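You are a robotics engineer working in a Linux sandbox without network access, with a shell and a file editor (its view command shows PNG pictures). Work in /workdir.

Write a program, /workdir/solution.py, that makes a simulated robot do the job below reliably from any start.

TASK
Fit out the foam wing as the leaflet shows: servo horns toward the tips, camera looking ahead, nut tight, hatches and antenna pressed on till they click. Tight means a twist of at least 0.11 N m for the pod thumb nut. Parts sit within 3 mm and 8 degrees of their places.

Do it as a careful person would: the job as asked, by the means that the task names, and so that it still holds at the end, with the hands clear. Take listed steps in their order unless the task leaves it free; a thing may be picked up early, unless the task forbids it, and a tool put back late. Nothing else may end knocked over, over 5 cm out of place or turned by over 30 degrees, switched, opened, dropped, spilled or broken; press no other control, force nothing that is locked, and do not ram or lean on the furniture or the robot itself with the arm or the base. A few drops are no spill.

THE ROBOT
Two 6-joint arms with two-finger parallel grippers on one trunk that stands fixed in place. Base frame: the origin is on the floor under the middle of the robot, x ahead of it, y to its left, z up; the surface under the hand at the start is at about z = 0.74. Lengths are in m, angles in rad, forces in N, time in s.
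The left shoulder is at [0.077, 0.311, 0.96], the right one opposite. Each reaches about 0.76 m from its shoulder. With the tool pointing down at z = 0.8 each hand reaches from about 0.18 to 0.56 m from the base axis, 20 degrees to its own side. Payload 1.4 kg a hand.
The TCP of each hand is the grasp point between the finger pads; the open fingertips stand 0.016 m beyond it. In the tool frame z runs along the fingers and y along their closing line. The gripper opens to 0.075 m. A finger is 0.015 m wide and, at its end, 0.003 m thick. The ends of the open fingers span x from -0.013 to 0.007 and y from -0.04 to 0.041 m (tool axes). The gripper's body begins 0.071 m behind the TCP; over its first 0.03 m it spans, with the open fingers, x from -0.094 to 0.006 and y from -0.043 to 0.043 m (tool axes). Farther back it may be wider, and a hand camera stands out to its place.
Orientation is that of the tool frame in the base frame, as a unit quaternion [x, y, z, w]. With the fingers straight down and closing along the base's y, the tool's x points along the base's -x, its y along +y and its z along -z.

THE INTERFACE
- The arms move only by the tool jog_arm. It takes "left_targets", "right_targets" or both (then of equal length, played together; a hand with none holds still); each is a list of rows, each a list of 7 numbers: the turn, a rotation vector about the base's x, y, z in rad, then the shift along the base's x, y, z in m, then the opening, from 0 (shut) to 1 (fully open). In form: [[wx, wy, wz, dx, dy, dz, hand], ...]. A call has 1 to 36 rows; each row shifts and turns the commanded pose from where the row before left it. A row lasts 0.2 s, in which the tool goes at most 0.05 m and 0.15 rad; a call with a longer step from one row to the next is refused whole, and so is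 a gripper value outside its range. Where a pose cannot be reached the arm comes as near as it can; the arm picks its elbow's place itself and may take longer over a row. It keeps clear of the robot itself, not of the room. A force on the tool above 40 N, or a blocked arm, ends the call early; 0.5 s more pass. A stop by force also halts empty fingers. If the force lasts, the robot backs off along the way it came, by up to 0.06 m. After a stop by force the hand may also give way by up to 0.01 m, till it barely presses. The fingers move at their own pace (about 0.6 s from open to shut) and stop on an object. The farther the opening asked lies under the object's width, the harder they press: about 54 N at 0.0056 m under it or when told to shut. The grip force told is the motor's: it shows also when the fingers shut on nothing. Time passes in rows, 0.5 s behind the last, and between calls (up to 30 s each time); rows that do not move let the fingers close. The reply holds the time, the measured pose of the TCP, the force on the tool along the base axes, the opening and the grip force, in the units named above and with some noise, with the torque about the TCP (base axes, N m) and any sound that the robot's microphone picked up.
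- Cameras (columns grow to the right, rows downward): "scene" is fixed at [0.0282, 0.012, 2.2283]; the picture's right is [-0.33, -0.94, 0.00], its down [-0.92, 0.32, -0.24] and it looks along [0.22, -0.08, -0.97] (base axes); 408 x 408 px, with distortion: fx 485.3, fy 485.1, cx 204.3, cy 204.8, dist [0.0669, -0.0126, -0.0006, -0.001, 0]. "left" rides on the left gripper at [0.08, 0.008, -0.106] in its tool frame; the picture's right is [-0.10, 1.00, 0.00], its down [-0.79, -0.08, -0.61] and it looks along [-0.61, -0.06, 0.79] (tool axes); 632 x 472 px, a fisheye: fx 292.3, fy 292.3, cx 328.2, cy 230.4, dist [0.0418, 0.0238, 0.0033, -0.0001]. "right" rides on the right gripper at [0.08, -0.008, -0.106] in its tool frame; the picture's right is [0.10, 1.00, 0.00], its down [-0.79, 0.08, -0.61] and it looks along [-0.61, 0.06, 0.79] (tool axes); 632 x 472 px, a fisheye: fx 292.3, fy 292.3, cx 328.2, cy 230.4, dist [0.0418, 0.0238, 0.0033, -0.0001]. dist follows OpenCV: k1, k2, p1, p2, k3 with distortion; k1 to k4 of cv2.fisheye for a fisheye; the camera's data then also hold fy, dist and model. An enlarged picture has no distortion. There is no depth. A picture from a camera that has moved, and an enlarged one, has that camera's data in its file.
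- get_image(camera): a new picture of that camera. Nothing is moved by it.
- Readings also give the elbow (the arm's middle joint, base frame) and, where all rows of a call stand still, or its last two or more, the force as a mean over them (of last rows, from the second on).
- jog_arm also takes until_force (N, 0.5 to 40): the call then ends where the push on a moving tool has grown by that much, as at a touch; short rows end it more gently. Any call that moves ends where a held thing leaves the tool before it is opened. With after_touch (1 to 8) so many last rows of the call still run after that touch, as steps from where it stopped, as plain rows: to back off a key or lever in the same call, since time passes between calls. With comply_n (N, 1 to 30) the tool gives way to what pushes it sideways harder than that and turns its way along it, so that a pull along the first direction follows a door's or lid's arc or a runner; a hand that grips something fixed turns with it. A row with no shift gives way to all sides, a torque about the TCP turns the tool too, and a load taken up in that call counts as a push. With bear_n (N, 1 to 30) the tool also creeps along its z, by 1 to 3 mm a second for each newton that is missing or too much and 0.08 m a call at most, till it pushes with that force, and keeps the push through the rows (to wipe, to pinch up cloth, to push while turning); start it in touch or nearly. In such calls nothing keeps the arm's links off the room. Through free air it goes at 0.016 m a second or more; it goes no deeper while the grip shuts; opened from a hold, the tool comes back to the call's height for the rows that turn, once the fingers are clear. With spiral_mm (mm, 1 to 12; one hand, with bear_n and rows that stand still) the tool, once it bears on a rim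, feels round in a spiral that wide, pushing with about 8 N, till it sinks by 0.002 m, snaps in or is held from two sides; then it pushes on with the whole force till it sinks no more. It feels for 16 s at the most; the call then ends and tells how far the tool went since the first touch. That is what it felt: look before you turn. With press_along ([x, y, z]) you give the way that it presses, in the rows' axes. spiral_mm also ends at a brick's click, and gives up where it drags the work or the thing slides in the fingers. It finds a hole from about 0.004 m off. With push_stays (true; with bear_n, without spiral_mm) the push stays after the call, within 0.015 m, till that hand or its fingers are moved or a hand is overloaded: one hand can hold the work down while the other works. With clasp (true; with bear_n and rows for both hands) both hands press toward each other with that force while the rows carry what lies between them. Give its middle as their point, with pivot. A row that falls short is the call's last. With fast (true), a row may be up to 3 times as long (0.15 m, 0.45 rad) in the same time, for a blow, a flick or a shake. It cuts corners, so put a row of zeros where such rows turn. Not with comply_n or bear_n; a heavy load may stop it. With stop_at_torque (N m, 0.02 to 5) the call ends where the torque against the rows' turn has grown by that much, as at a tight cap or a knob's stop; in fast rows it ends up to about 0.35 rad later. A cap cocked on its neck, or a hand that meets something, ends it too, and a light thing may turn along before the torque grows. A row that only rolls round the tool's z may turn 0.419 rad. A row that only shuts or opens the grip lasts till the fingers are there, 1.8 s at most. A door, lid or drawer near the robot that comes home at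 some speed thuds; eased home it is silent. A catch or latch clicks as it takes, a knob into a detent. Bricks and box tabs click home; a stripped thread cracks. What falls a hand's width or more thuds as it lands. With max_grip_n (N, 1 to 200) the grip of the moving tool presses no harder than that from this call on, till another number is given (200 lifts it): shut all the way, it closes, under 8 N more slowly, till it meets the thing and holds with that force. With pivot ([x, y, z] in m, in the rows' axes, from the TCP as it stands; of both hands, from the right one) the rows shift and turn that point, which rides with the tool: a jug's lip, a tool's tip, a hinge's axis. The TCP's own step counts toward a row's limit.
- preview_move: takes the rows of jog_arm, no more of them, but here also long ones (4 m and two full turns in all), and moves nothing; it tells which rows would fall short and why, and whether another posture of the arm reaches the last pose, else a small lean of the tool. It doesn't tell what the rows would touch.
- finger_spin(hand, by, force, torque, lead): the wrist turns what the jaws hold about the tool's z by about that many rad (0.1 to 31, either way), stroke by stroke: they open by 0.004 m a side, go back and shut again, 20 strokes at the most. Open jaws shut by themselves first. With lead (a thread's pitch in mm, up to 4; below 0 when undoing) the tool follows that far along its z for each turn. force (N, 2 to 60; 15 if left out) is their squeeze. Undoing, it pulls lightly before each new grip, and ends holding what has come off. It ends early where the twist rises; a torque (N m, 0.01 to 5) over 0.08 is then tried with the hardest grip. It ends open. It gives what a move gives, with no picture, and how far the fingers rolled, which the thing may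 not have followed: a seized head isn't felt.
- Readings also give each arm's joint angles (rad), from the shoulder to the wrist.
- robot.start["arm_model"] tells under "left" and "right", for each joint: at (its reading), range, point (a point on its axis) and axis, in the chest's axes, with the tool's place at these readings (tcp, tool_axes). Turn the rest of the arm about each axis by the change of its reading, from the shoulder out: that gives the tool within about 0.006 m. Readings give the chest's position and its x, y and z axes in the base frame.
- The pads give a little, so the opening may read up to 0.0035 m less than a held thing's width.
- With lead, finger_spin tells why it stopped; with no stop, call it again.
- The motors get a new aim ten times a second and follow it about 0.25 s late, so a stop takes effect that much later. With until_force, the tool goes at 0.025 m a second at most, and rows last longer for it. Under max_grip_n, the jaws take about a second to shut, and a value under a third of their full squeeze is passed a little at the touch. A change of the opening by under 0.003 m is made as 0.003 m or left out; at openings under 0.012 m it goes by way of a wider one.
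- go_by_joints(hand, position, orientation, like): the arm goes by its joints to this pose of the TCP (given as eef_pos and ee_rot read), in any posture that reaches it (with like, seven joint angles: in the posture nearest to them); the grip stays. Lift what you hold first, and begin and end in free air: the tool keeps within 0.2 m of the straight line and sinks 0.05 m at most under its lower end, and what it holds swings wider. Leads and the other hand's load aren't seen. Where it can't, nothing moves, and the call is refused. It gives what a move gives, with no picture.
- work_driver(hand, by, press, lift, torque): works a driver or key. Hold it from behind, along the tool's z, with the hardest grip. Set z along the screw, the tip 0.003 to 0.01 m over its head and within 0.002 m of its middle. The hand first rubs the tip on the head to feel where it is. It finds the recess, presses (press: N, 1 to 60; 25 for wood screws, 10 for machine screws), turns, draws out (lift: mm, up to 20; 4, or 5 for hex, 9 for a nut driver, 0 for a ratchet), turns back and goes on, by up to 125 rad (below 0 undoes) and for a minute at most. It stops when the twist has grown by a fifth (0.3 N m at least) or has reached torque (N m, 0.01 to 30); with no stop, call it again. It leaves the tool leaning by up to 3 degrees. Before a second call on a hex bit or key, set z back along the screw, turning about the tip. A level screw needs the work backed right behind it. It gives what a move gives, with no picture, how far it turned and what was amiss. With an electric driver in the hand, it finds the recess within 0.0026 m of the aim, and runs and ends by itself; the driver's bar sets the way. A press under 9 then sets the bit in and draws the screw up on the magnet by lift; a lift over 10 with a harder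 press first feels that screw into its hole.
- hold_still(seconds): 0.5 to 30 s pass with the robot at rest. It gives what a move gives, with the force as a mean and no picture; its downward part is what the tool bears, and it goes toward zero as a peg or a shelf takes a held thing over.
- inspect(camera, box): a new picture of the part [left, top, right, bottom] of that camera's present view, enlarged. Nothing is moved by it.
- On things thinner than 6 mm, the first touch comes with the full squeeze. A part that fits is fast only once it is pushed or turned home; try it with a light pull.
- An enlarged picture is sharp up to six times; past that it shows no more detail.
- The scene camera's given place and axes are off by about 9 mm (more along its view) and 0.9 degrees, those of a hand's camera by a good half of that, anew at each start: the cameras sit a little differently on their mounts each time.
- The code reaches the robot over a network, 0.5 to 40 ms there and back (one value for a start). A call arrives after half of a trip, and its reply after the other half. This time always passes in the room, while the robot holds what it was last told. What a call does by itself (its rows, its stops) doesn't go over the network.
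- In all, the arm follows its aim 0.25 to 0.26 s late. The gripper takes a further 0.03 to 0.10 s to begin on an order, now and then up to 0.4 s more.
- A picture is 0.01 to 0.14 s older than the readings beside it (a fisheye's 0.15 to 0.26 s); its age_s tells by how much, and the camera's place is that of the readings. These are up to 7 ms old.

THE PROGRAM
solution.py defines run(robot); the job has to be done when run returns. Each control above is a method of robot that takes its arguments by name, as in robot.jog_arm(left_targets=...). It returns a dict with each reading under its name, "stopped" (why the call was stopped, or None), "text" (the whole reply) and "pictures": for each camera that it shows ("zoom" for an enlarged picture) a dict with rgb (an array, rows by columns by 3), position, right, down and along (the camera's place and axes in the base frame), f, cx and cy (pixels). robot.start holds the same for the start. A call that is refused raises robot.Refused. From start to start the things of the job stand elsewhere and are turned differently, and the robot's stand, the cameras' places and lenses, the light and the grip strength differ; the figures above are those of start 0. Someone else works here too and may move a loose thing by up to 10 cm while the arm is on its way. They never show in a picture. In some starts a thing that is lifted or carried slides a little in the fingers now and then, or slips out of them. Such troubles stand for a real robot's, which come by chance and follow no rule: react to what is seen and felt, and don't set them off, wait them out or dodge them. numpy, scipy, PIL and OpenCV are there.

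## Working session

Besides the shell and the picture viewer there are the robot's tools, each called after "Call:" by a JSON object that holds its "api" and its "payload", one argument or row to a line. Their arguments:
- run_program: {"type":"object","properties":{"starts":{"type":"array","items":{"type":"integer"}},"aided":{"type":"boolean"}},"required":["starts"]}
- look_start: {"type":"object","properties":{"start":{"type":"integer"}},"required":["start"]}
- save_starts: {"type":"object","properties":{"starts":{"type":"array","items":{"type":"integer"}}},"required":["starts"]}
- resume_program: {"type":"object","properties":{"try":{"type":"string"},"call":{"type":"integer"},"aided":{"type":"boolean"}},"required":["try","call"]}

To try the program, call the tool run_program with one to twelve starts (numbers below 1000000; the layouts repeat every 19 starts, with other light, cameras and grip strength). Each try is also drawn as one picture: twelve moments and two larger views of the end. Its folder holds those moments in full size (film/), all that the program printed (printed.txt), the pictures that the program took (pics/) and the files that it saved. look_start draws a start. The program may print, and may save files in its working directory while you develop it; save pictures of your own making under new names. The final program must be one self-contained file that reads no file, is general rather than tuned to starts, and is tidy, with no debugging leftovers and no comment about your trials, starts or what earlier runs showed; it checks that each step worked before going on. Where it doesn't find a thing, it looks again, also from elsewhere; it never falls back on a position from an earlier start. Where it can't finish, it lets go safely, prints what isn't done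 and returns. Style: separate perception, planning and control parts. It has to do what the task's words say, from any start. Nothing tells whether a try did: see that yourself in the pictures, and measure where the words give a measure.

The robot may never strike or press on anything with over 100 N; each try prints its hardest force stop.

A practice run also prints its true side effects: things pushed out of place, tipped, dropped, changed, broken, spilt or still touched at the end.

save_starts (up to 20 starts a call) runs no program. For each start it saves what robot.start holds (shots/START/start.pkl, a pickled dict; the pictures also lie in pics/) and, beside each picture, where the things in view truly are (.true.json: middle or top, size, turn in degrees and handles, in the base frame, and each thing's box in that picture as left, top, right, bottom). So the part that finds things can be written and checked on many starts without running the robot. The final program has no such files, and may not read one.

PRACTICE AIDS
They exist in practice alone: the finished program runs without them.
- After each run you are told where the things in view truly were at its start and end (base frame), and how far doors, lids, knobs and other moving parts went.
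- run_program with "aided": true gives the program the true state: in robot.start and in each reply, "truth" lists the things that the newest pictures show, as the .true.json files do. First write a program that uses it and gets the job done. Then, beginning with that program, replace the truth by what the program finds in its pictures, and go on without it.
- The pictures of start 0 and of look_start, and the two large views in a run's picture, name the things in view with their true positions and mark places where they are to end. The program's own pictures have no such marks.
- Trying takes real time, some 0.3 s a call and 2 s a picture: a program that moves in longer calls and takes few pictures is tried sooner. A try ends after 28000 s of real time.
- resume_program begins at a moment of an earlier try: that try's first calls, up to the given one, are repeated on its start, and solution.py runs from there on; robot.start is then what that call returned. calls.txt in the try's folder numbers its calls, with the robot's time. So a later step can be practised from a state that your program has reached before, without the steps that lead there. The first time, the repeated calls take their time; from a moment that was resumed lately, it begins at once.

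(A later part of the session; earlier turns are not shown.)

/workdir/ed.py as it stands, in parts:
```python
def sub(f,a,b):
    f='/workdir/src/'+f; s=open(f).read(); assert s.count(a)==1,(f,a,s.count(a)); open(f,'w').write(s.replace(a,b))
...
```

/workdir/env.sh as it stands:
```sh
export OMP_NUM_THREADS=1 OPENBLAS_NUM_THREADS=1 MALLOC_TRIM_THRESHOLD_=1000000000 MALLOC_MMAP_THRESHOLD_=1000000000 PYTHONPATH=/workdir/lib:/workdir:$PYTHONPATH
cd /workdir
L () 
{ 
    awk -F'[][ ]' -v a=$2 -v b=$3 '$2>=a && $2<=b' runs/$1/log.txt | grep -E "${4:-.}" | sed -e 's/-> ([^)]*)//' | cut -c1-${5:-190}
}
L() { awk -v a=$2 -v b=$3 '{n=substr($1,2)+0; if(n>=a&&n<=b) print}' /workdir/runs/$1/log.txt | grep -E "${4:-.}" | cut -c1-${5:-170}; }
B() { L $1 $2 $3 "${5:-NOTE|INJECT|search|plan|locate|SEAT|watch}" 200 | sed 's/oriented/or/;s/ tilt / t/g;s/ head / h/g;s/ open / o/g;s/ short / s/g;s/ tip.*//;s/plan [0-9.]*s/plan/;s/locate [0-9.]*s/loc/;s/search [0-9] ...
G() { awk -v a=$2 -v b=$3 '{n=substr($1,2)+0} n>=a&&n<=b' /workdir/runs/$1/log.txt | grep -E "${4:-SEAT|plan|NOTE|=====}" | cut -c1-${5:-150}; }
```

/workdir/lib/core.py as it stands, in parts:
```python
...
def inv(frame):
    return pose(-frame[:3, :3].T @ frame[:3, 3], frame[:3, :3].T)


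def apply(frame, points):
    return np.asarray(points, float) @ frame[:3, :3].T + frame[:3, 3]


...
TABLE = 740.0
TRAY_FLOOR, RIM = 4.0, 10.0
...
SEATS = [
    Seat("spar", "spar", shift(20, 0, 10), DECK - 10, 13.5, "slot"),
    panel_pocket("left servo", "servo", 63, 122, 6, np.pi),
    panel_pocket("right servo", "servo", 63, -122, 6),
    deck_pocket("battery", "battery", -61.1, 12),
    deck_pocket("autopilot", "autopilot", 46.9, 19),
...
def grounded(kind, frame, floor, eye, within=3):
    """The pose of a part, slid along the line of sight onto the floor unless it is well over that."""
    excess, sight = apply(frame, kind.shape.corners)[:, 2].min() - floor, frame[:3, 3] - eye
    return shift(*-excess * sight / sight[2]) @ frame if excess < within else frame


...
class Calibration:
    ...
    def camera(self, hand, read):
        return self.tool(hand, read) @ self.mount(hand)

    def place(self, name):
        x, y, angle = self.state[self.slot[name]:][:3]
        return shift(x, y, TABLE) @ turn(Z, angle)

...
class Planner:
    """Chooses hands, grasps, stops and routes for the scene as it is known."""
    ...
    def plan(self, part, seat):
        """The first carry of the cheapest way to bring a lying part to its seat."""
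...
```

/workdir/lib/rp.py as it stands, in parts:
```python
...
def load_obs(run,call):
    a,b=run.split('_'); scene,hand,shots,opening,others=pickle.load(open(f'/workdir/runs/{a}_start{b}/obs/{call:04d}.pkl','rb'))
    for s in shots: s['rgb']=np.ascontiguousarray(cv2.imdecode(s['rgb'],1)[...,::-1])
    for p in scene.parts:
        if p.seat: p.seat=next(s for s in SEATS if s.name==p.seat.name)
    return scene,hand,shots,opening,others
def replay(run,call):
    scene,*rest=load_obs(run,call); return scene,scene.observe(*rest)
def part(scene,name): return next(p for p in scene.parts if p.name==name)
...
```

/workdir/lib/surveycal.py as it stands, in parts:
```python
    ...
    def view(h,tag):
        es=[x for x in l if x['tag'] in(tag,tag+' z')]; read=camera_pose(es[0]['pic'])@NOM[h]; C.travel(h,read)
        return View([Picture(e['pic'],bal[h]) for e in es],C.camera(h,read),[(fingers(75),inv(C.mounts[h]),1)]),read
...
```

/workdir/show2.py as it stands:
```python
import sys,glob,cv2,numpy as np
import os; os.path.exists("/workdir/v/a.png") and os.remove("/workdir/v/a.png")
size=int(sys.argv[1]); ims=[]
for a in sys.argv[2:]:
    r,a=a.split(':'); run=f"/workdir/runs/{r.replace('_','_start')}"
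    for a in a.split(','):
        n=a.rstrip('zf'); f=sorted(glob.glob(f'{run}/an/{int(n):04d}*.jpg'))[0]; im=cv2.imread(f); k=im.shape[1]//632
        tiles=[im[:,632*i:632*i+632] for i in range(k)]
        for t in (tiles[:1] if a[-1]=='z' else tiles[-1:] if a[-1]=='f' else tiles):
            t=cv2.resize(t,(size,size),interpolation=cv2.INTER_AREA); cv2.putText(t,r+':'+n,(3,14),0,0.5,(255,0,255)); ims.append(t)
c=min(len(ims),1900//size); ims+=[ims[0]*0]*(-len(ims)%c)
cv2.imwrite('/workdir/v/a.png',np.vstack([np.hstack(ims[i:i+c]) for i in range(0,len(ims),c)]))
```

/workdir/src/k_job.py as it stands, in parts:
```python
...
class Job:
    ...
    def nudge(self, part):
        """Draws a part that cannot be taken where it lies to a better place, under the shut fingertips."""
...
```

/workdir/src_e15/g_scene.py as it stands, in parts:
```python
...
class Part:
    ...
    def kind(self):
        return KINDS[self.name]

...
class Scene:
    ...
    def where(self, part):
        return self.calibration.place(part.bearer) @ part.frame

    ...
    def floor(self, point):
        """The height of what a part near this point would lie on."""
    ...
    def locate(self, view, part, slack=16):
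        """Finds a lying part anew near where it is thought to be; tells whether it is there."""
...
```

```bash
cd /workdir; source env.sh; L 045_start245 34 64 | cut -c1-210 | head -70; diff -r src_043 src | grep -v '^---' | cut -c1-170 | head -150
```

```text
[34 56s] look R wing (0.2 1.1 -0.2 | -0.0 -0.1 0.2)
[34 56s] search 1s spar:0.70*
[34 56s] plan 4.6s spar table 13.7 right tilt 0 head -2 open 21 short 0.0 > HANDOVER tip (4.6 1.0 6.0) w 12.0
[35 64s] R 3r (-5.1 -5.9 -41.1) -> (391.3 -427.1 823.8) F (0.2 0.7 -0.1) w21.7    
[37 64s] look R wing (-0.4 -1.4 0.2 | -0.1 0.1 -0.2)
[37 64s] locate 1.0s spar True 0.73 (-5.8 4.4 1.1 | -0.5 -0.0 0.0) up 0.00 oriented True
[38 67s] R 2r (3.2 0.5 -38.0) -> (395.3 -427.4 785.7) F (0.0 -0.4 -0.7) w21.7    
[39 68s] R 2r (-1.0 -0.3 -9.6) -> (394.5 -427.8 776.0) F (0.5 0.5 0.7) w21.7    
[40 69s] R 2r (-0.2 0.1 -5.9) -> (394.0 -427.2 769.6) F (0.4 -0.3 -0.6) w21.7    
[41 70s] R 1r (0.0 0.0 0.0) -> (393.3 -427.2 768.7) F (-0.4 -0.1 0.6) w0.0    
[41 70s] NOTE the fingers did not close on the spar
[42 71s] R 4r (0.1 -0.0 50.0) -> (391.4 -426.3 815.3) F (-0.6 -0.1 -0.2) w0.0    
[42 71s] plan 5.4s spar table 14.2 right tilt 30 head -1 open 21 short 0.0 > HANDOVER tip (-2.2 0.2 6.0) w 12.0
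[43 78s] R 4r (-13.4 -0.5 3.1) -> (378.8 -428.0 824.6) F (0.9 0.1 -1.2) w20.9    
[45 78s] look R wing (-0.8 1.4 0.6 | 0.0 0.0 0.1)
[45 78s] locate 0.0s spar True 0.67 (0.4 4.6 0.2 | 0.1 0.0 0.0) up -0.00 oriented True
[46 80s] R 3r (14.0 -1.4 -39.6) -> (389.5 -428.5 787.7) F (-0.7 0.0 0.4) w20.9    
[47 81s] R 3r (2.5 0.5 -12.0) -> (393.8 -427.7 775.7) F (0.5 0.5 -0.2) w20.9    
[48 82s] R 2r (-1.9 -0.3 -5.9) -> (393.3 -427.5 769.8) F (0.9 0.0 0.1) w20.9    
[49 83s] R 1r (-1.4 -0.5 -0.0) -> (391.2 -427.8 768.7) F (0.4 0.1 -0.1) w20.9    
[50 84s] R 1r (0.7 -0.2 1.0) -> (392.1 -428.2 769.7) F (0.3 -0.8 -1.3) w20.9    
[51 84s] R 1r (0.0 0.0 0.0) -> (391.8 -428.4 769.4) F (-0.1 -0.3 0.0) w0.0    
[51 84s] NOTE the fingers did not close on the spar
[52 86s] R 4r (0.1 -0.1 50.2) -> (390.6 -427.9 817.2) F (0.2 -0.1 -0.3) w0.0    
[53 88s] R 6r (-22.3 -60.7 102.7) -> (369.6 -490.0 918.5) F (-2.2 0.7 -0.8) w74.9    
[55 88s] look R wing (1.2 -0.1 -1.1 | 0.2 -0.2 0.1)
[55 88s] search 1s spar:0.69*
[55 88s] plan 5.0s spar table 18.3 right tilt 26 head -1 open 18 short 0.0 > HANDOVER tip (-0.9 -0.6 6.0) w 12.0
[56 97s] R 6r (6.1 61.3 -99.8) -> (376.9 -430.4 819.5) F (0.6 -1.9 0.3) w17.9    
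[58 97s] look R wing (-1.5 -1.2 1.0 | -0.2 0.2 -0.4)
[58 97s] locate 0.9s spar True 0.71 (-1.0 4.5 -0.0 | 0.2 -0.0 -0.5) up -0.00 oriented True
[59 100s] R 2r (4.9 3.8 -35.7) -> (381.6 -427.6 788.3) F (0.1 0.5 0.3) w17.9    
[60 101s] R 3r (-1.0 -0.1 -13.1) -> (379.6 -426.9 774.5) F (-0.4 0.0 -0.6) w17.9    
[61 102s] R 2r (1.0 -0.8 -5.4) -> (380.7 -427.6 767.9) F (0.0 -0.3 0.4) w17.9    
[62 103s] R 1r (0.0 -0.1 1.2) -> (380.5 -427.8 768.1) F (-0.8 0.5 0.8) w17.9    
[63 104s] R 1r (0.0 0.0 0.0) -> (380.1 -427.3 767.6) F (-0.3 -0.4 -0.6) w0.0    
[63 104s] NOTE the fingers did not close on the spar
[64 105s] R 4r (0.1 -0.1 50.3) -> (378.4 -427.1 815.5) F (0.5 -0.1 -1.3) w0.0    
[64 105s] plan 5.1s spar table 14.7 right tilt 56 head -1 open 21 short 0.0 > HANDOVER tip (0.2 -15.6 6.0) w 12.0
diff -r src_043/g_scene.py src/g_scene.py
98,99c98,100
< def ways_to_sit(kind, seat, home, eye):
<     """The (pose, covariance) in which a part may be found in its seat, and then stuck on the way there."""
> def ways_to_sit(kind, seat, home, last, eye):
>     """The (pose, covariance) in which a part may be found in its seat, and then stuck on the way there,
>     be it as it was `last` seen or otherwise."""
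105c106
<     stuck = [shift(0, 0, share * seat.rim) @ home for share in (0.5, 1)]
>     stuck = [last] * bool(gap(last, home)[0] > 4) + [shift(0, 0, share * seat.rim) @ home for share in (0.5, 1)]
379c380
<         for number, (guess, doubt) in enumerate(ways_to_sit(kind, seat, home, view.camera[:3, 3])):
>         for number, (guess, doubt) in enumerate(ways_to_sit(kind, seat, home, self.wing @ part.frame, view.camera[:3, 3])):
416c417
<         shown &= table_outline((features, shown))
>         shown &= table_outline((features, shown)) | np.all(np.abs(apply(inv(self.wing), grid)[..., :2]) < (160, 50), -1)
diff -r src_043/i_plan.py src/i_plan.py
154c154
<             return [(max(width + 2 * slack, 12), np.eye(4), 0) for slack in (4.5, 2.8)]
>             return [(max(width + 2 * slack, 12), np.eye(4), 0) for slack in (4.5, 2.8, 1.2)[:2 + (self.least_room < 0)]]
194c194,196
<         room = np.minimum(room, (opening - width) / 2) if self.taking else room
>         if self.taking and (free := room > self.least_room).any():      # nothing else may come between the closing fingers
>             shut = self.obstacles.room_for_arm(kinematics, shift(0, 0, 2) @ tools[free], width + 1, 1)
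>             room[free] = np.where(shut > 0, np.minimum(room[free], (opening - width) / 2), -np.inf)
501c503
<         for angle, length in itertools.product(np.arange(12) * 30 * DEG, (20, 50, 90, 140)):
>         for angle, length in itertools.product(np.arange(12) * 30 * DEG, (4, 20, 50, 90, 140)[not part.kind.thin:]):
505c507
<                 sites = self.sites(part, shift(*way) @ frame, obstacles, True)
>                 sites = self.sites(part, shift(*way) @ frame, obstacles, True, least_room=GRAZING if part.kind.thin else LEAST_ROOM)
512c514,515
<             point = tops[(tops @ (unit(way) - Z)).argmax()]
>             aside = np.abs((tops - apply(frame, part.kind.centre)) @ np.cross(Z, unit(way)))
>             point = tops[(tops @ (unit(way) - Z) - part.kind.thin * aside).argmax()]
549,550c552,554
<     def wing_goal(self):
<         """Where the wing is to be slid so that all its seats are in reach; None if they are."""
>     def wing_goal(self, nut_is_on):
>         """Where the wing is to be slid so that all its seats are in reach; None if they are.  Once the nut is on,
>         the nose has to be over the table, which ends a little short of the trays, lest a push on it tip the wing."""
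552,553c556,560
<         farthest = np.clip(base[0] + math.sqrt(max(490 ** 2 - (wing[1, 3] - base[1]) ** 2, 0)) - STUD_X, 345, 400)
<         if 312 < wing[0, 3] < farthest and abs(heading(wing)) < 14 * DEG:
>         trays = np.array([frame[:2, 3] for _, frame in self.scene.trays()])
>         nearest, farthest = 312, np.clip(base[0] + math.sqrt(max(490 ** 2 - (wing[1, 3] - base[1]) ** 2, 0)) - STUD_X, 345, 400)
>         if nut_is_on:
>             nearest, farthest = np.clip(trays[:, 0].min() - 90, nearest, 370), 415
>         if nearest < wing[0, 3] < farthest and abs(heading(wing)) < 14 * DEG:
555,556c562,563
<         middle = np.mean([frame[1, 3] for _, frame in self.scene.trays()]) if len(self.scene.trays()) == 2 else wing[1, 3]
<         return shift(np.clip(wing[0, 3], 332, max(farthest - 25, 332)), np.clip(wing[1, 3], middle - 12, middle + 12), TABLE)
>         x, middle = np.clip(wing[0, 3], nearest + 20, max(farthest - 25, nearest + 20)), trays[:, 1].mean()
>         return shift(x, np.clip(wing[1, 3], middle - 12, middle + 12), TABLE)
diff -r src_043/k_job.py src/k_job.py
11a12
> FIRM_TOUCH = 5.5                # N
76c77,78
<         """Looks for the part for a seat: near where it was last, then over its tray, then over the whole table."""
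>         """Looks for the part for a seat: near where it was last, then over its tray, then over the whole table.
>         Where it has been gripped in vain comes last, as something else may look like it there."""
80,82c82,84
<         places = [(np.r_[part.lost_at[:2], TABLE], 230)] * 2 if part.lost_at is not None else []
<         places += [(tray, 290)] * 2 + [(apply(scene.wing, (x, y, 0)), 300) for x in (-40, 130) for y in (130, -130, 380, -380)]
<         used = []
>         near = [(np.r_[part.lost_at[:2], TABLE], 230)] * 2 if part.lost_at is not None else []
>         far = [(tray, 290)] * 2 + [(apply(scene.wing, (x, y, 0)), 300) for x in (-40, 130) for y in (130, -130, 380, -380)]
>         places, used = far + near if part.eluded > 1 else near + far, []
149c151
<             arm.move(shift(*way - 8 * Z) @ arm.tool, stride=8)
>             arm.move(shift(*way + 6 * unit(way) - 8 * Z) @ arm.tool, stride=6)
195c197
<         if not -4 < arm.width - hold.width < 2:
>         if not -4 < arm.width - hold.width < 1.2:
203c205
<         part.clicked, part.in_doubt, part.blank = False, False, []
>         part.clicked, part.in_doubt, part.blank, part.eluded = False, False, [], 0
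333c335,336
<         """Pushes a part that has dipped into its seat against the walls that the signs in `way` name."""
>         """Pushes a part that has dipped into its seat against the walls that the signs in `way` name.
>         Gives the offset at which it is to be lowered; None if it bears on a pocket's rim instead."""
337a341,342
>             if seat.fit == "pocket" and at[2] > height + 3 and arm.force[2] > FIRM_TOUCH:
>                 return None
408c413
<         return self.lower_in(arm, part, seat, aside, hold.short)
>         return aside is not None and self.lower_in(arm, part, seat, aside, hold.short)
673c678
<             self.slide("wing", self.planner.wing_goal())
>             self.slide("wing", self.planner.wing_goal(NUT_SEAT in self.done))
```

```bash
cd /workdir; source env.sh; python3 show2.py 630 045_245:37f,37z,45f,45z; ls runs/045_start245/film | head -3
```

```text
00_0s.png
01_20s.png
02_44s.png
```

View /workdir/v/a.png

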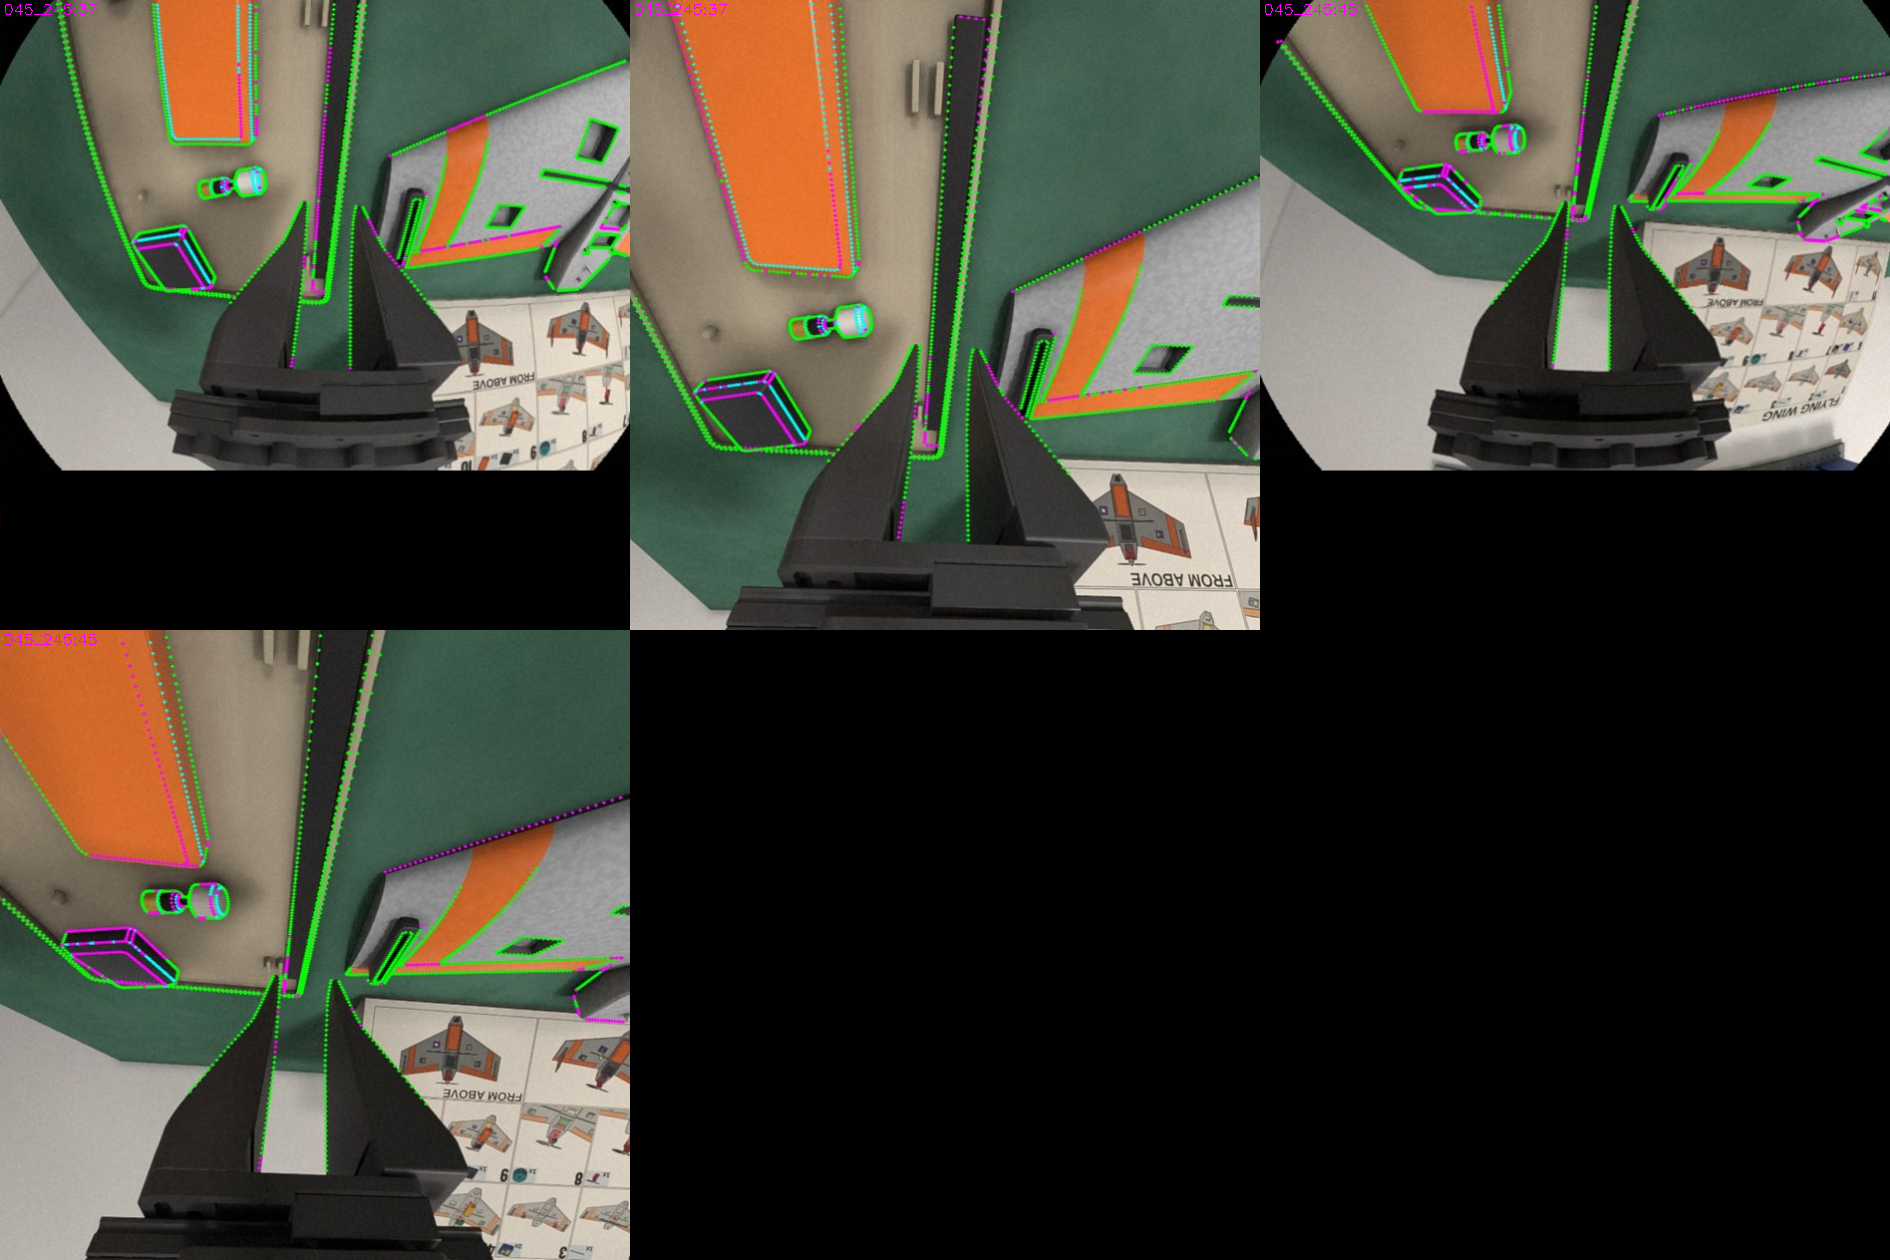

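```bash
cd /workdir; source env.sh; grep -n "def \|^class " src/g_scene.py | cut -c1-150; grep -n "def floor_under" -A32 src/g_scene.py | cut -c1-160; cat lib/rp.py | head -30
```

```text
7:class Part:
26:    def kind(self):
30:    def lies(self):
34:def camera_pose(shot):
39:def tool_pose(reply, hand):
49:def slipped(frame, slip):
53:def slip_between(frame, other):
58:def held_doubt(frame, slide, swing):
64:def nearest_symmetry(kind, frame, other):
69:def misfit(kind, seat, frame):
76:def standing_out(part, points):
82:def sits_well(part):
90:def on_its_edge(kind, home, frame):
98:def ways_to_sit(kind, seat, home, last, eye):
116:class Scene:
119:    def __init__(self, calibration, nominal_mounts):
128:    def wing(self):
131:    def where(self, part):
134:    def lay(self, part, frame):
141:    def lose(self, part, point):
144:    def load(self, hand):
147:    def occupant(self, seat):
150:    def lying(self, *left_out):
154:    def trays(self):
157:    def holders(self):
161:    def holder_of(self, part):
167:    def empty_holders(self):
170:    def presume(self, parts):
177:    def furniture(self):
183:    def floor(self, point):
193:    def ground(self, point, eye):
198:    def blockers(self, point, radius, *left_out):
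204:    def observe(self, hand, shots, opening, others):
221:    def register(self, view, name, shape):
239:    def find_anew(self, view, name, side=0):
253:    def look_for_leaflet(self, view):
259:    def follow_load(self, view, part):
264:        def fit_from(slip, slide, swing, reaches):
268:        def merit(fit):
284:    def watch_load(self, view, part, tool, slack=0.0):
302:    def locate(self, view, part, slack=16):
322:    def finds(self, view, part):
327:    def right(self, part):
334:    def review(self, view, part):
344:    def take_in(self, view, part, score, frame):
357:    def read_marks(self, view, part):
375:    def check_seat(self, view, part):
395:    def raised_ends(self, view, seat):
407:    def search(self, view, parts, around):
432:    def views_for(self, view, part):
444:    def is_near(self, frame, seat):
449:    def fell_into(self, view, part, seat):
"""offline replay of an observation"""
from cal import *
import core
def load_obs(run,call):
    a,b=run.split('_'); scene,hand,shots,opening,others=pickle.load(open(f'/workdir/runs/{a}_start{b}/obs/{call:04d}.pkl','rb'))
    for s in shots: s['rgb']=np.ascontiguousarray(cv2.imdecode(s['rgb'],1)[...,::-1])
    for p in scene.parts:
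        if p.seat: p.seat=next(s for s in SEATS if s.name==p.seat.name)
    return scene,hand,shots,opening,others
def replay(run,call):
    scene,*rest=load_obs(run,call); return scene,scene.observe(*rest)
def part(scene,name): return next(p for p in scene.parts if p.name==name)
def f6(s): return '('+' '.join(f'{x:.1f}' for x in s[:3])+' | '+' '.join(f'{x/DEG:.1f}' for x in s[3:])+')'
```

```bash
cd /workdir; source env.sh; sed -n '183,203p;302,356p;407,431p' src/g_scene.py | cut -c1-150; cat > t53.py <<'E'
from rp import *
for run,calls in (('045_245',(34,37,45,55,58)),('045_244',(48,51,62,71,80)),('045_246',(31,34,37,46))):
  for c in calls:
    try: sc,*_=load_obs(run,c)
    except Exception as e: print(run,c,e); continue
    p=part(sc,'spar'); T=sc.calibration.place('hatch tray')
    if p.frame is None: print(run,c,None); continue
    f=inv(T)@p.frame; print(run,c,p.bearer,np.round(apply(f,p.kind.centre),1),np.round(f[:3,:3],2).tolist(),np.round(T[:3,3],1))
E
python3 t53.py
```

```text
    def floor(self, point):
        """The height of what a part near this point would lie on."""
        for _, frame in self.trays():
            if np.all(np.abs(apply(inv(frame), point)[:2]) < TRAY.high[:2]):
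                return TABLE + TRAY_FLOOR
        things = [(WING_BODY, self.wing)] + [(part.kind.shape, self.where(part)) for part in self.parts
                                             if part.seat and not part.kind.slender]
        depths = [shape.entries(apply(inv(frame), (*point[:2], TABLE + 100)), -frame[2:3, :3]).min() for shape, frame in things]
        return TABLE + 100 - min(*depths, 100)

    def ground(self, point, eye):
        """The height of what a part would lie on that is seen toward this point."""
        floor = self.floor(point)
        return self.floor(eye + (point - eye) * (floor + 8 - eye[2]) / (point[2] - eye[2]))

    def blockers(self, point, radius, *left_out):
        """The (shape, pose, margin) of what may hide the things around a point."""
        shelf = [(SHELF, np.eye(4), 3)] if point[0] - radius < SHELF.high[0] + 30 else []
        return shelf + [(shape, frame, 1) for shape, frame in self.lying(*left_out)
                        if np.linalg.norm(apply(frame, shape.middle) - point) < radius + shape.extent]

    def locate(self, view, part, slack=16):
        """Finds a lying part anew near where it is thought to be; tells whether it is there."""
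        kind, before = part.kind, self.where(part)
        point = apply(before, kind.spot)
        rest = view.behind(self.lying(part, *[other for other in self.parts if not other.seat]))
        guess, stands = grounded(kind, before, self.floor(point), view.camera[:3, 3]), False
        if kind.thin and self.holder_of(part) is not None:
            score, frame = settle_on_edges(rest, kind, guess, may_lean=False)
            stands = score > LIKELY - 0.06 and gap(frame, before)[0] < 7
        if not stands:
            score, frame = settle_on_edges(rest, kind, guess)
            if score < max(CERTAIN, part.score - 0.03) or not part.oriented:
                other = identify(rest, kind, point, self.floor(point), slack, thorough=True)
                score, frame = other if other[0] > score + 0.02 else (score, frame)
            if score < LIKELY:
                return False
        self.take_in(view, part, score, frame)
        self.read_marks(view, part)
        return True

    def finds(self, view, part):
        """Measures a part where it is thought to be, in a seat or not; tells whether it is there.
        At its slot, the spar cannot be told from that."""
        return (part.name == "spar" or self.check_seat(view, part)) if part.seat else self.locate(view, part)

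    def right(self, part):
        """Takes a fin that leans in a socket or a holder to stand upright, as a grip will make it."""
        if part.seat and sits_well(part):
            part.frame = shift(0, 0, misfit(part.kind, part.seat, part.frame)[2]) @ part.seat.frame
        if (frame := self.holder_of(part)) is not None:
            self.lay(part, frame)

    def review(self, view, part):
        """Corrects the poses of the loose parts around a part."""
        for other in self.parts:
            if other.lies and other is not part and not other.seat and gap(self.where(other), self.where(part))[0] < 130:
                frame, seen = self.where(other), view.behind(self.lying(other))
                if seen.colours(apply(frame, other.kind.shape.corners)[None])[1].mean() > 0.7:
                    score, frame = settle_on_edges(seen, other.kind, frame)
                    if score > SURE:
                        self.lay(other, frame)

    def take_in(self, view, part, score, frame):
        """Notes a part's pose.  Of the poses that look alike, it keeps the one that it has had, if any."""
        kind = part.kind
        frame = grounded(kind, frame, min(self.floor(frame[:3, 3]), TABLE + TRAY_FLOOR) - 1.5, view.camera[:3, 3], 0)
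        alike = [frame @ a @ b for a in kind.lookalikes for b in kind.symmetries] if part.lies else []
        same = [other for other in alike if max(gap(other, self.where(part)) * np.array([1, 60])) < 15]
        if same:
            frame = min(same, key=lambda other: gap(other, self.where(part))[1])
        else:
            part.blank, part.oriented = [], False
        part.score = score
        self.lay(part, frame)

    def search(self, view, parts, around):
        """Looks for parts in a view: in the trays' holders first, then wherever their colours show,
        beginning near the point `around`."""
        for name, frame in self.empty_holders():
            if part := min((part for part in parts if part.name == name), key=lambda part: part.score, default=None):
                score, found = settle_on_edges(view, part.kind, frame, self.blockers(frame[:3, 3], 200))
                if gap(found, frame)[0] < 6 and score + 0.15 > max(LIKELY, part.score):
                    self.take_in(view, part, score + 0.15, found)
        grid = table_grid(TABLE + 14, 2.0)
        features, shown = top_view(view, TABLE + 14, 2.0)
        shown &= table_outline((features, shown)) | np.all(np.abs(apply(inv(self.wing), grid)[..., :2]) < (160, 50), -1)
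        favour = 1 / (1 + (np.linalg.norm(grid[..., :2] - around[:2], axis=-1) / 220) ** 4)
        for part in sorted(parts, key=lambda part: part.kind.colour in ("black", "white", "gold")):
            if part.score > SURE:
                continue
            rest, spotted = self.views_for(view, part)
            top = features, shown & spotted.unblocked(apply(inv(view.camera), grid))
            for spot in colour_spots(top, 2.0, part.kind, favour, 4 if part.lost_at is None else 7):
                point, slack = np.r_[spot, TABLE + 14], max(9, 0.2 * part.kind.spot_size[2])
                score, frame = identify(rest, part.kind, point, self.ground(point, view.camera[:3, 3]), slack)
                if score > max(LIKELY, part.score) and not (part.name == "spar" and self.is_near(frame, SEATS[0])):
                    self.take_in(view, part, score, frame)
                if part.score > SURE:
                    break

045_245 34 None [-398.7  499.5 -722.8] [[-0.03, 1.0, 0.0], [1.0, 0.03, 0.0], [0.0, 0.0, -1.0]] [ 383.5 -510.4  740. ]
045_245 37 hatch tray [-394.4  583.8 -727.2] [[-0.0, 1.0, 0.02], [0.0, 0.02, -1.0], [-1.0, -0.0, -0.0]] [ 383.2 -510.6  740. ]
045_245 45 hatch tray [-389.9  582.7 -721.4] [[-0.0, 1.0, 0.03], [-0.0, 0.03, -1.0], [-1.0, -0.0, 0.0]] [ 383.3 -510.4  740. ]
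045_245 55 None [-385.4  582.7 -721.8] [[-0.0, 1.0, 0.03], [0.0, 0.03, -1.0], [-1.0, -0.0, -0.0]] [ 383.1 -510.6  740. ]
045_245 58 hatch tray [-392.2  582.6 -725.6] [[-0.07, -1.0, -0.04], [-0.0, -0.04, 1.0], [-1.0, 0.07, -0.0]] [ 382.8 -510.7  740. ]
045_244 48 None [-419.3  429.2 -722.3] [[-0.08, 1.0, -0.01], [1.0, 0.08, -0.0], [0.0, -0.01, -1.0]] [ 382.7 -462.3  740. ]
045_244 51 hatch tray [-408.7  554.1 -718.3] [[-0.19, 0.97, 0.12], [-0.02, 0.12, -0.99], [-0.98, -0.19, -0.0]] [ 382.7 -462.3  740. ]
045_244 62 hatch tray [-410.2  550.6 -717.6] [[-0.11, 0.98, 0.15], [-0.02, 0.15, -0.99], [-0.99, -0.11, 0.0]] [ 382.8 -462.3  740. ]
045_244 71 None [-414.9  549.3 -723.7] [[-0.0, 0.99, 0.15], [0.0, 0.15, -0.99], [-1.0, -0.0, -0.0]] [ 382.9 -462.3  740. ]
045_244 80 hatch tray [-416.1  535.7 -727.5] [[-0.07, 0.99, 0.14], [-0.01, 0.14, -0.99], [-1.0, -0.07, 0.0]] [ 382.7 -462.5  740. ]
045_246 31 None [-330.4  301.  -723.5] [[-0.01, 1.0, 0.01], [1.0, 0.01, 0.0], [0.0, 0.01, -1.0]] [ 327.2 -303.3  740. ]
045_246 34 hatch tray [-306.5  385.1 -730.8] [[0.0, -1.0, -0.01], [-0.0, -0.01, 1.0], [-1.0, -0.0, -0.0]] [ 326.8 -303.3  740. ]
045_246 37 hatch tray [-313.4  384.7 -729.6] [[-0.0, -1.0, -0.01], [-0.0, -0.01, 1.0], [-1.0, 0.0, -0.0]] [ 326.8 -303.7  740. ]
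045_246 46 hatch tray [-312.6  385.4 -725.9] [[0.0, -1.0, -0.01], [-0.0, -0.01, 1.0], [-1.0, -0.0, -0.0]] [ 326.5 -304.   740. ]
```

```bash
cd /workdir; source env.sh; grep -n "^def grounded" -A14 src/*.py | cut -c1-170; grep -n "eluded" src/*.py | cut -c1-190; sed -n '134,143p' src/g_scene.py; sed -n '186,207p' src/k_job.py
```

```text
src/e_search.py:246:def grounded(kind, frame, floor, eye, within=3):
src/e_search.py-247-    """The pose of a part, slid along the line of sight onto the floor unless it is well over that."""
src/e_search.py-248-    excess, sight = apply(frame, kind.shape.corners)[:, 2].min() - floor, frame[:3, 3] - eye
src/e_search.py-249-    return shift(*-excess * sight / sight[2]) @ frame if excess < within else frame
src/e_search.py-250-
src/e_search.py-251-
src/e_search.py-252-def settle_on_edges(view, kind, frame, blockers=(), may_lean=True):
src/e_search.py-253-    """Fits a part near a resting pose, letting it lean only where the edges ask for that.
src/e_search.py-254-    Gives how likely it is that the part is there, from 0 to 1, and its pose."""
src/e_search.py-255-    reach = np.clip(np.linalg.norm(view.camera[:3, 3] - frame[:3, 3]) / 300, 0.6, 1.2) * np.array([4, 2, 1.2])
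src/e_search.py-256-    fit = view.fit(kind.shape, frame, resting_doubt(kind, frame, 4, 8, 1.5, 1), reach, blockers)
src/e_search.py-257-    if may_lean and 0.25 < fit.support < 0.72:
src/e_search.py-258-        leaning = view.fit(kind.shape, fit.frame, resting_doubt(kind, fit.frame, 4, 8, 4, 10), np.r_[reach[0], reach], blockers)
src/e_search.py-259-        fit = leaning if leaning.support > fit.support + 0.07 else fit
src/e_search.py-260-    return max(colour_score(view, kind, fit.frame), 0) ** 0.5 * fit.support, levelled(kind, fit.frame)
src/g_scene.py:21:    eluded: int = 0             # how often the fingers closed on it in vain
src/k_job.py:84:        places, used = far + near if part.eluded > 1 else near + far, []
src/k_job.py:198:            part.score, part.eluded = 0.0, part.eluded + 1
src/k_job.py:199:            if part.eluded % 2 == 0 and part.lies and not part.seat:
src/k_job.py:205:        part.clicked, part.in_doubt, part.blank, part.eluded = False, False, [], 0
    def lay(self, part, frame):
        """Notes that a part lies in this pose."""
        middle = apply(frame, part.kind.shape.middle)
        on_wing = self.floor(middle) > TABLE + TRAY_FLOOR or not self.trays()
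        part.bearer = "wing" if on_wing else min(self.trays(), key=lambda pair: gap(pair[1], frame)[0])[0].name
        part.frame = inv(self.calibration.place(part.bearer)) @ frame

    def lose(self, part, point):
        part.bearer, part.seat, part.score, part.lost_at = None, None, 0.0, point

        for height, stride in ((16, 20), (6, 6), (0, 4)):
            if np.linalg.norm(arm.force) < BLOCKED:
                arm.move(shift(*height * (way_out(tool) if way is None else way)) @ tool, stride=stride)
        arm.settle(tool, 1.2)
        if gap(arm.tool, tool)[0] > (4 if arm.force[2] > LIGHT_TOUCH else 6):
            raise Trouble(f"the fingers did not get around the {name}")

    def grasp(self, part, hold, way=None):
        arm = self.arms[hold.hand]
        self.reach_around(arm, hold.tool, part.name, way)
        arm.set_opening(0)
        if not -4 < arm.width - hold.width < 1.2:
            part.score, part.eluded = 0.0, part.eluded + 1
            if part.eluded % 2 == 0 and part.lies and not part.seat:
                self.scene.lose(part, hold.frame[:3, 3])
            raise Trouble(f"the fingers did not close on the {part.name}")
        planned = inv(hold.symmetry @ hold.grasp)
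        part.frame = part.gripped = slipped(planned, slip_between(planned, inv(arm.tool) @ hold.frame))
        part.bearer, part.seat, part.score, arm.grip_width = hold.hand, None, 0.75, hold.width
        part.clicked, part.in_doubt, part.blank, part.eluded = False, False, [], 0

    def take(self, part, hold):
```

```bash
cd /workdir; source env.sh; cp -r src src_e17; cat > e18.py <<'E'
from ed import *
sub('src/g_scene.py','''        frame = grounded(kind, frame, min(self.floor(frame[:3, 3]), TABLE + TRAY_FLOOR) - 1.5, view.camera[:3, 3], 0)
''','''        frame = grounded(kind, frame, min(self.floor(frame[:3, 3]), TABLE + TRAY_FLOOR) - 1.5, view.camera[:3, 3], 0)
        if kind.thin and part.eluded:       # its distance is hard to tell, and the fingers may have closed over it
            frame = grounded(kind, frame, self.floor(frame[:3, 3]), view.camera[:3, 3], 18)
''')
E
head -12 ed.py; python3 e18.py; python3 build.py; cat t52.py | head -40; grep -n "def choose\|def plan\|def nudge\|def approach\|def fetch\|def find\|def work\|def fit\|def advance" src/k_job.py src/i_plan.py
```

```text
def sub(f,a,b):
    f='/workdir/src/'+f; s=open(f).read(); assert s.count(a)==1,(f,a,s.count(a)); open(f,'w').write(s.replace(a,b))
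def cut(f,a,b,new):
    f='/workdir/src/'+f; s=open(f).read(); assert s.count(a)==1,(f,a,s.count(a)); i=s.index(a); j=s.index(b,i) if b else len(s); open(f,'w').write(s[:i]+new+s[j:])
from rp import *
import glob,re,time
new=Site.room_cost
def old(self, tools, opening, width):
    if not len(tools): return 0
    kinematics = self.calibration.kinematics[self.hand]
    room = self.obstacles.room_for_arm(kinematics, tools, opening, 4)
    if (free := room > self.least_room).any():
        sweep = raised(tools[free], RAISES[1:], way_out(tools[0]))
        room[free] = np.minimum(room[free], self.obstacles.room_for_arm(kinematics, sweep, opening, 4).min(-1))
    room = np.minimum(room, (opening - width) / 2) if self.taking else room
    return np.where(room > self.least_room, (4 - room) ** 2 / 7, np.inf)
t0=time.time(); n=0
S={s.name:s for s in SEATS}
for run in [f'037_{k}' for k in range(212,224)]+[f'035_{k}' for k in range(205,212)]:
    a,b=run.split('_'); obs=sorted(int(f[-8:-4]) for f in glob.glob(f'runs/{a}_start{b}/obs/*.pkl')); seat=None; done=set()
    for l in open(f'runs/{a}_start{b}/log.txt'):
        if m:=re.search(r'===== (.*?) real',l): seat=S.get(m[1].strip(),seat)
        elif (m:=re.match(r'\[(\d+) \S+ plan',l)) and seat and seat not in done:
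            done.add(seat); nxt=[o for o in obs if o>int(m[1])]
            if not nxt: continue
            scene,*_=load_obs(run,nxt[0]); P=Planner(scene)
            for p in scene.parts:
                if p.name==seat.kind and p.lies and not p.seat:
                    r=[]
                    for fn in (old,new):
                        Site.room_cost=fn
                        if seat.kind=='antenna': r.append(P.plan(p,seat).cost)
                        else: r.append(min(s.least_with(np.zeros(len(s.families)),6) for s in P.sites(p,scene.where(p),P.obstacles(p),True)))
                    n+=1
                    if abs(r[0]-r[1])>0.05: print(run,seat.name,np.round(r,2),flush=True)
    if time.time()-t0>400: print('stopped at',run); break
print(n,time.time()-t0)
src/k_job.py:76:    def find(self, part, seat):
src/k_job.py:105:    def find_lettering(self, part):
src/k_job.py:114:    def find_wing(self):
src/k_job.py:127:    def choose(self, seat):
src/k_job.py:137:    def nudge(self, part):
src/k_job.py:156:    def approach(self, part, hold):
src/k_job.py:671:    def advance(self, seat):
src/k_job.py:724:    def fit(self, seat):
src/k_job.py:731:    def work(self):
src/i_plan.py:280:    def plan(self, part, seat):
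src/i_plan.py:498:    def nudge(self, part):Traceback (most recent call last):
  File "/workdir/e18.py", line 2, in <module>
    sub('src/g_scene.py','''        frame = grounded(kind, frame, min(self.floor(frame[:3, 3]), TABLE + TRAY_FLOOR) - 1.5, view.camera[:3, 3], 0)
    ~~~^^^^^^^^^^^^^^^^^^^^^^^^^^^^^^^^^^^^^^^^^^^^^^^^^^^^^^^^^^^^^^^^^^^^^^^^^^^^^^^^^^^^^^^^^^^^^^^^^^^^^^^^^^^^^^^^^^^^^^^^^^^^^^^^^^^^^^^^^^
    ''','''        frame = grounded(kind, frame, min(self.floor(frame[:3, 3]), TABLE + TRAY_FLOOR) - 1.5, view.camera[:3, 3], 0)
    ^^^^^^^^^^^^^^^^^^^^^^^^^^^^^^^^^^^^^^^^^^^^^^^^^^^^^^^^^^^^^^^^^^^^^^^^^^^^^^^^^^^^^^^^^^^^^^^^^^^^^^^^^^^^^^^^^^^^^^^^^^^^
            if kind.thin and part.eluded:       # its distance is hard to tell, and the fingers may have closed over it
            ^^^^^^^^^^^^^^^^^^^^^^^^^^^^^^^^^^^^^^^^^^^^^^^^^^^^^^^^^^^^^^^^^^^^^^^^^^^^^^^^^^^^^^^^^^^^^^^^^^^^^^^^^^^
                frame = grounded(kind, frame, self.floor(frame[:3, 3]), view.camera[:3, 3], 18)
                ^^^^^^^^^^^^^^^^^^^^^^^^^^^^^^^^^^^^^^^^^^^^^^^^^^^^^^^^^^^^^^^^^^^^^^^^^^^^^^^
    ''')
    ^^^^
  File "/workdir/ed.py", line 2, in sub
    f='/workdir/src/'+f; s=open(f).read(); assert s.count(a)==1,(f,a,s.count(a)); open(f,'w').write(s.replace(a,b))
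                           ~~~~^^^
FileNotFoundError: [Errno 2] No such file or directory: '/workdir/src/src/g_scene.py'
```

```bash
cd /workdir; source env.sh; sed -i "s#src/g_scene.py#g_scene.py#" e18.py; python3 e18.py; python3 build.py; sed -n '127,183p;671,745p' src/k_job.py | cut -c1-150; cat > t53.py <<'E'
from rp import *
import time
for run,calls in (('045_245',(45,58)),('045_244',(62,80)),('045_246',(46,))):
  for c in calls:
    sc,view=replay(run,c); p=part(sc,'spar'); ok=sc.locate(view,p)
    print(run,c,ok,p.eluded,round(p.score,2),np.round(apply(sc.where(p),p.kind.centre),1),np.round(sc.where(p)[:3,1],2),flush=True)
    if c in (45,62,46):
      P=Planner(sc); t=time.time(); pl=P.plan(p,SEATS[0]); print('  plan',pl.cost,time.time()-t)
      n=P.nudge(p); print('  nudge',None if n is None else [np.round(x,1).tolist() if hasattr(x,'shape') and x.ndim==1 else type(x).__name__ for x in n],time.time()-t,flush=True)
E
timeout 200 python3 t53.py
```

```text
    def choose(self, seat):
        """The part for a seat and its next carry."""
        parts, plans = [part for part in self.candidates(seat) if part.lies], []
        in_the_way = [part for part in parts if gap(self.scene.where(part), self.scene.wing @ seat.frame)[0] < 45]
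        for part in in_the_way or sorted(parts, key=lambda part: part.seat is None):
            if all(carry.cost > 2 for carry, _ in plans):
                plans.append((self.planner.plan(part, seat), part))
        carry, part = min(plans, key=lambda pair: pair[0].cost)
        return part, carry

    def nudge(self, part):
        """Draws a part that cannot be taken where it lies to a better place, under the shut fingertips."""
        scene, before = self.scene, self.scene.where(part)
        plan = None if part.seat else self.planner.nudge(part)
        if plan is None:
            scene.lose(part, before[:3, 3])
            raise Trouble(f"there is no way to take the {part.name}")
        arm, (tool, way) = self.arms[plan[0]], plan[1:]
        arm.other.park()
        arm.opening = 0
        arm.travel(shift(0, 0, 35) @ tool)
        if scene.locate(arm.look(focus_on(part.kind, before, 20)), part) and gap(scene.where(part), before)[0] < 12:
            self.touch_down(arm, scene.where(part) @ inv(before) @ tool)
            arm.move(shift(0, 0, -9) @ arm.tool, stride=5)
            arm.move(shift(*way + 6 * unit(way) - 8 * Z) @ arm.tool, stride=6)
            arm.rise(50)
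        arm.set_opening(FULL_OPENING)
        scene.lose(part, before[:3, 3] + way)

    def approach(self, part, hold):
        """Looks at a part from close by.  Gives the hold as it is to be, or None if it needs a new plan."""
        arm, scene = self.arms[hold.hand], self.scene
        view = self.look_from_over(arm, part, hold)
        if not scene.finds(view, part):
            point, radius = focus_on(part.kind, hold.frame)
            if scene.finds(self.look_around(point, 190, radius, [unit(point - view.camera[:3, 3])]), part):
                view = self.look_from_over(arm, part, hold)
            else:
                scene.lose(part, hold.frame[:3, 3])
                scene.search(view, [part], part.lost_at)
                if not part.lies:
                    return None
                scene.read_marks(view, part)
        if part.name == "fin":
            scene.right(part)
        scene.review(view, part)
        if not (part.oriented or part.obscure):
            self.find_lettering(part)
            return None
        return self.planner.still_fits(part, hold)

    def look_from_over(self, arm, part, hold):
        arm.other.park()
        arm.opening = hold.opening + (8 * (hold.frame[2, 2] > 0.9) if part.name == "fin" else 16 * (part.seat is SEATS[0]))
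        arm.travel(shift(*35 * way_out(hold.tool)) @ hold.tool @ shift(0, 0, -20))
        return arm.look(focus_on(part.kind, hold.frame, 20))

    def advance(self, seat):
        """Takes the work on a seat one step further; tells whether the seat is finished."""
        for part in self.candidates(seat):
            if not part.lies and not (part.missed and any(other.lies for other in self.candidates(seat))):
                self.find(part, seat)
        part = self.scene.occupant(seat)
        if part is None or part.askew:
            self.slide("wing", self.planner.wing_goal(NUT_SEAT in self.done))
            self.carry(seat)
            part = self.scene.occupant(seat)
        if part is None or part.askew:
            return False
        return bool({"nut": self.tighten, "spar": self.sink_spar}.get(part.name, self.secure)(part, seat))

    def recover(self):
        """Frees both hands and lifts them clear."""
        for arm in self.arms.values():
            if not self.scene.load(arm.hand) and arm.opening < arm.width - 1.5:
                arm.set_opening(arm.width + 8)
        for arm in self.arms.values():
            if self.planner.hemmed_in(arm.hand, arm.tool, arm.width):
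                arm.rise(50)
        for hand in HANDS:
            if (part := self.scene.load(hand)) and (socket := self.planner.socket_for(part, self.arms[hand].grip_width)):
                with self.trying(self.hold_for(part, socket)):
                    self.insert(part, socket)
            elif part:
                self.set_down(part)

    def abandon_loads(self):
        """Lowers whatever is still held until it touches, and lets it go."""
        for arm in self.arms.values():
            if part := self.scene.load(arm.hand):
                self.scene.lose(part, arm.tool[:3, 3])
                arm.move(shift(0, 0, TABLE - arm.tool[2, 3]) @ arm.tool, stride=8, until_force=6)
                arm.set_opening(arm.width + 10)
                arm.rise(60)

    def withdraw(self):
        for arm in sorted(self.arms.values(), key=lambda arm: arm.route(self.planner.parking(arm.hand)) is None):
            arm.park()

    def persist(self, step, tries):
        """Takes a step again and again until it is through; it gives False while there is more to do."""
        for _ in range(tries):
            try:
                self.recover()
                if step() is not False:
                    return True
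            except (Trouble, ArithmeticError, ValueError, LookupError, TypeError) as trouble:
                print(f"A step went wrong: {trouble}")
        return False

    def fit(self, seat):
        """Works on a seat; tells whether it is finished."""
        finished = self.persist(lambda: self.advance(seat), 24)
        self.done.append(seat)
        self.planner.shunned.clear()
        return finished

    def work(self):
        """Fits the seats in their order, and presses on again what has come unlatched; gives the seats that are not finished."""
        undone = list(SEATS)
        for seat in SEATS:
            if self.fit(seat):
                undone.remove(seat)
            elif self.scene.occupant(seat) is None:
                break
        latches = [seat for seat in SEATS if seat.clicks and seat not in undone]
        for part in self.scene.parts:
            part.clicked = False
        for seat in latches:
            if self.rig.latched < len(latches):
                self.done.remove(seat)
                self.fit(seat)
045_245 45 True 1 0.67 [ 414.1 -427.1  746.5] [ 1.   -0.03 -0.  ]
  plan inf 6.733595132827759
  nudge ['str', 'ndarray', [-0.0, -4.0, 0.0]] 12.83911919593811
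045_245 58 True 2 0.7 [ 390.8 -427.8  753.5] [-1.    0.02  0.06]
045_244 62 True 1 0.53 [ 426.8 -343.4  742.5] [ 1.   -0.01 -0.  ]
  plan 15.026042804469736 4.29684591293335
  nudge ['str', 'ndarray', [-4.0, 0.0, 0.0]] 18.792195320129395
045_244 80 True 2 0.7 [ 403.6 -357.7  750.7] [ 1.   -0.03 -0.08]
045_246 46 True 1 0.71 [ 340.9 -223.8  746.5] [-1.    0.01 -0.  ]
  plan inf 6.440451145172119
  nudge ['str', 'ndarray', [-2.0, -3.5, 0.0]] 12.744401931762695
```

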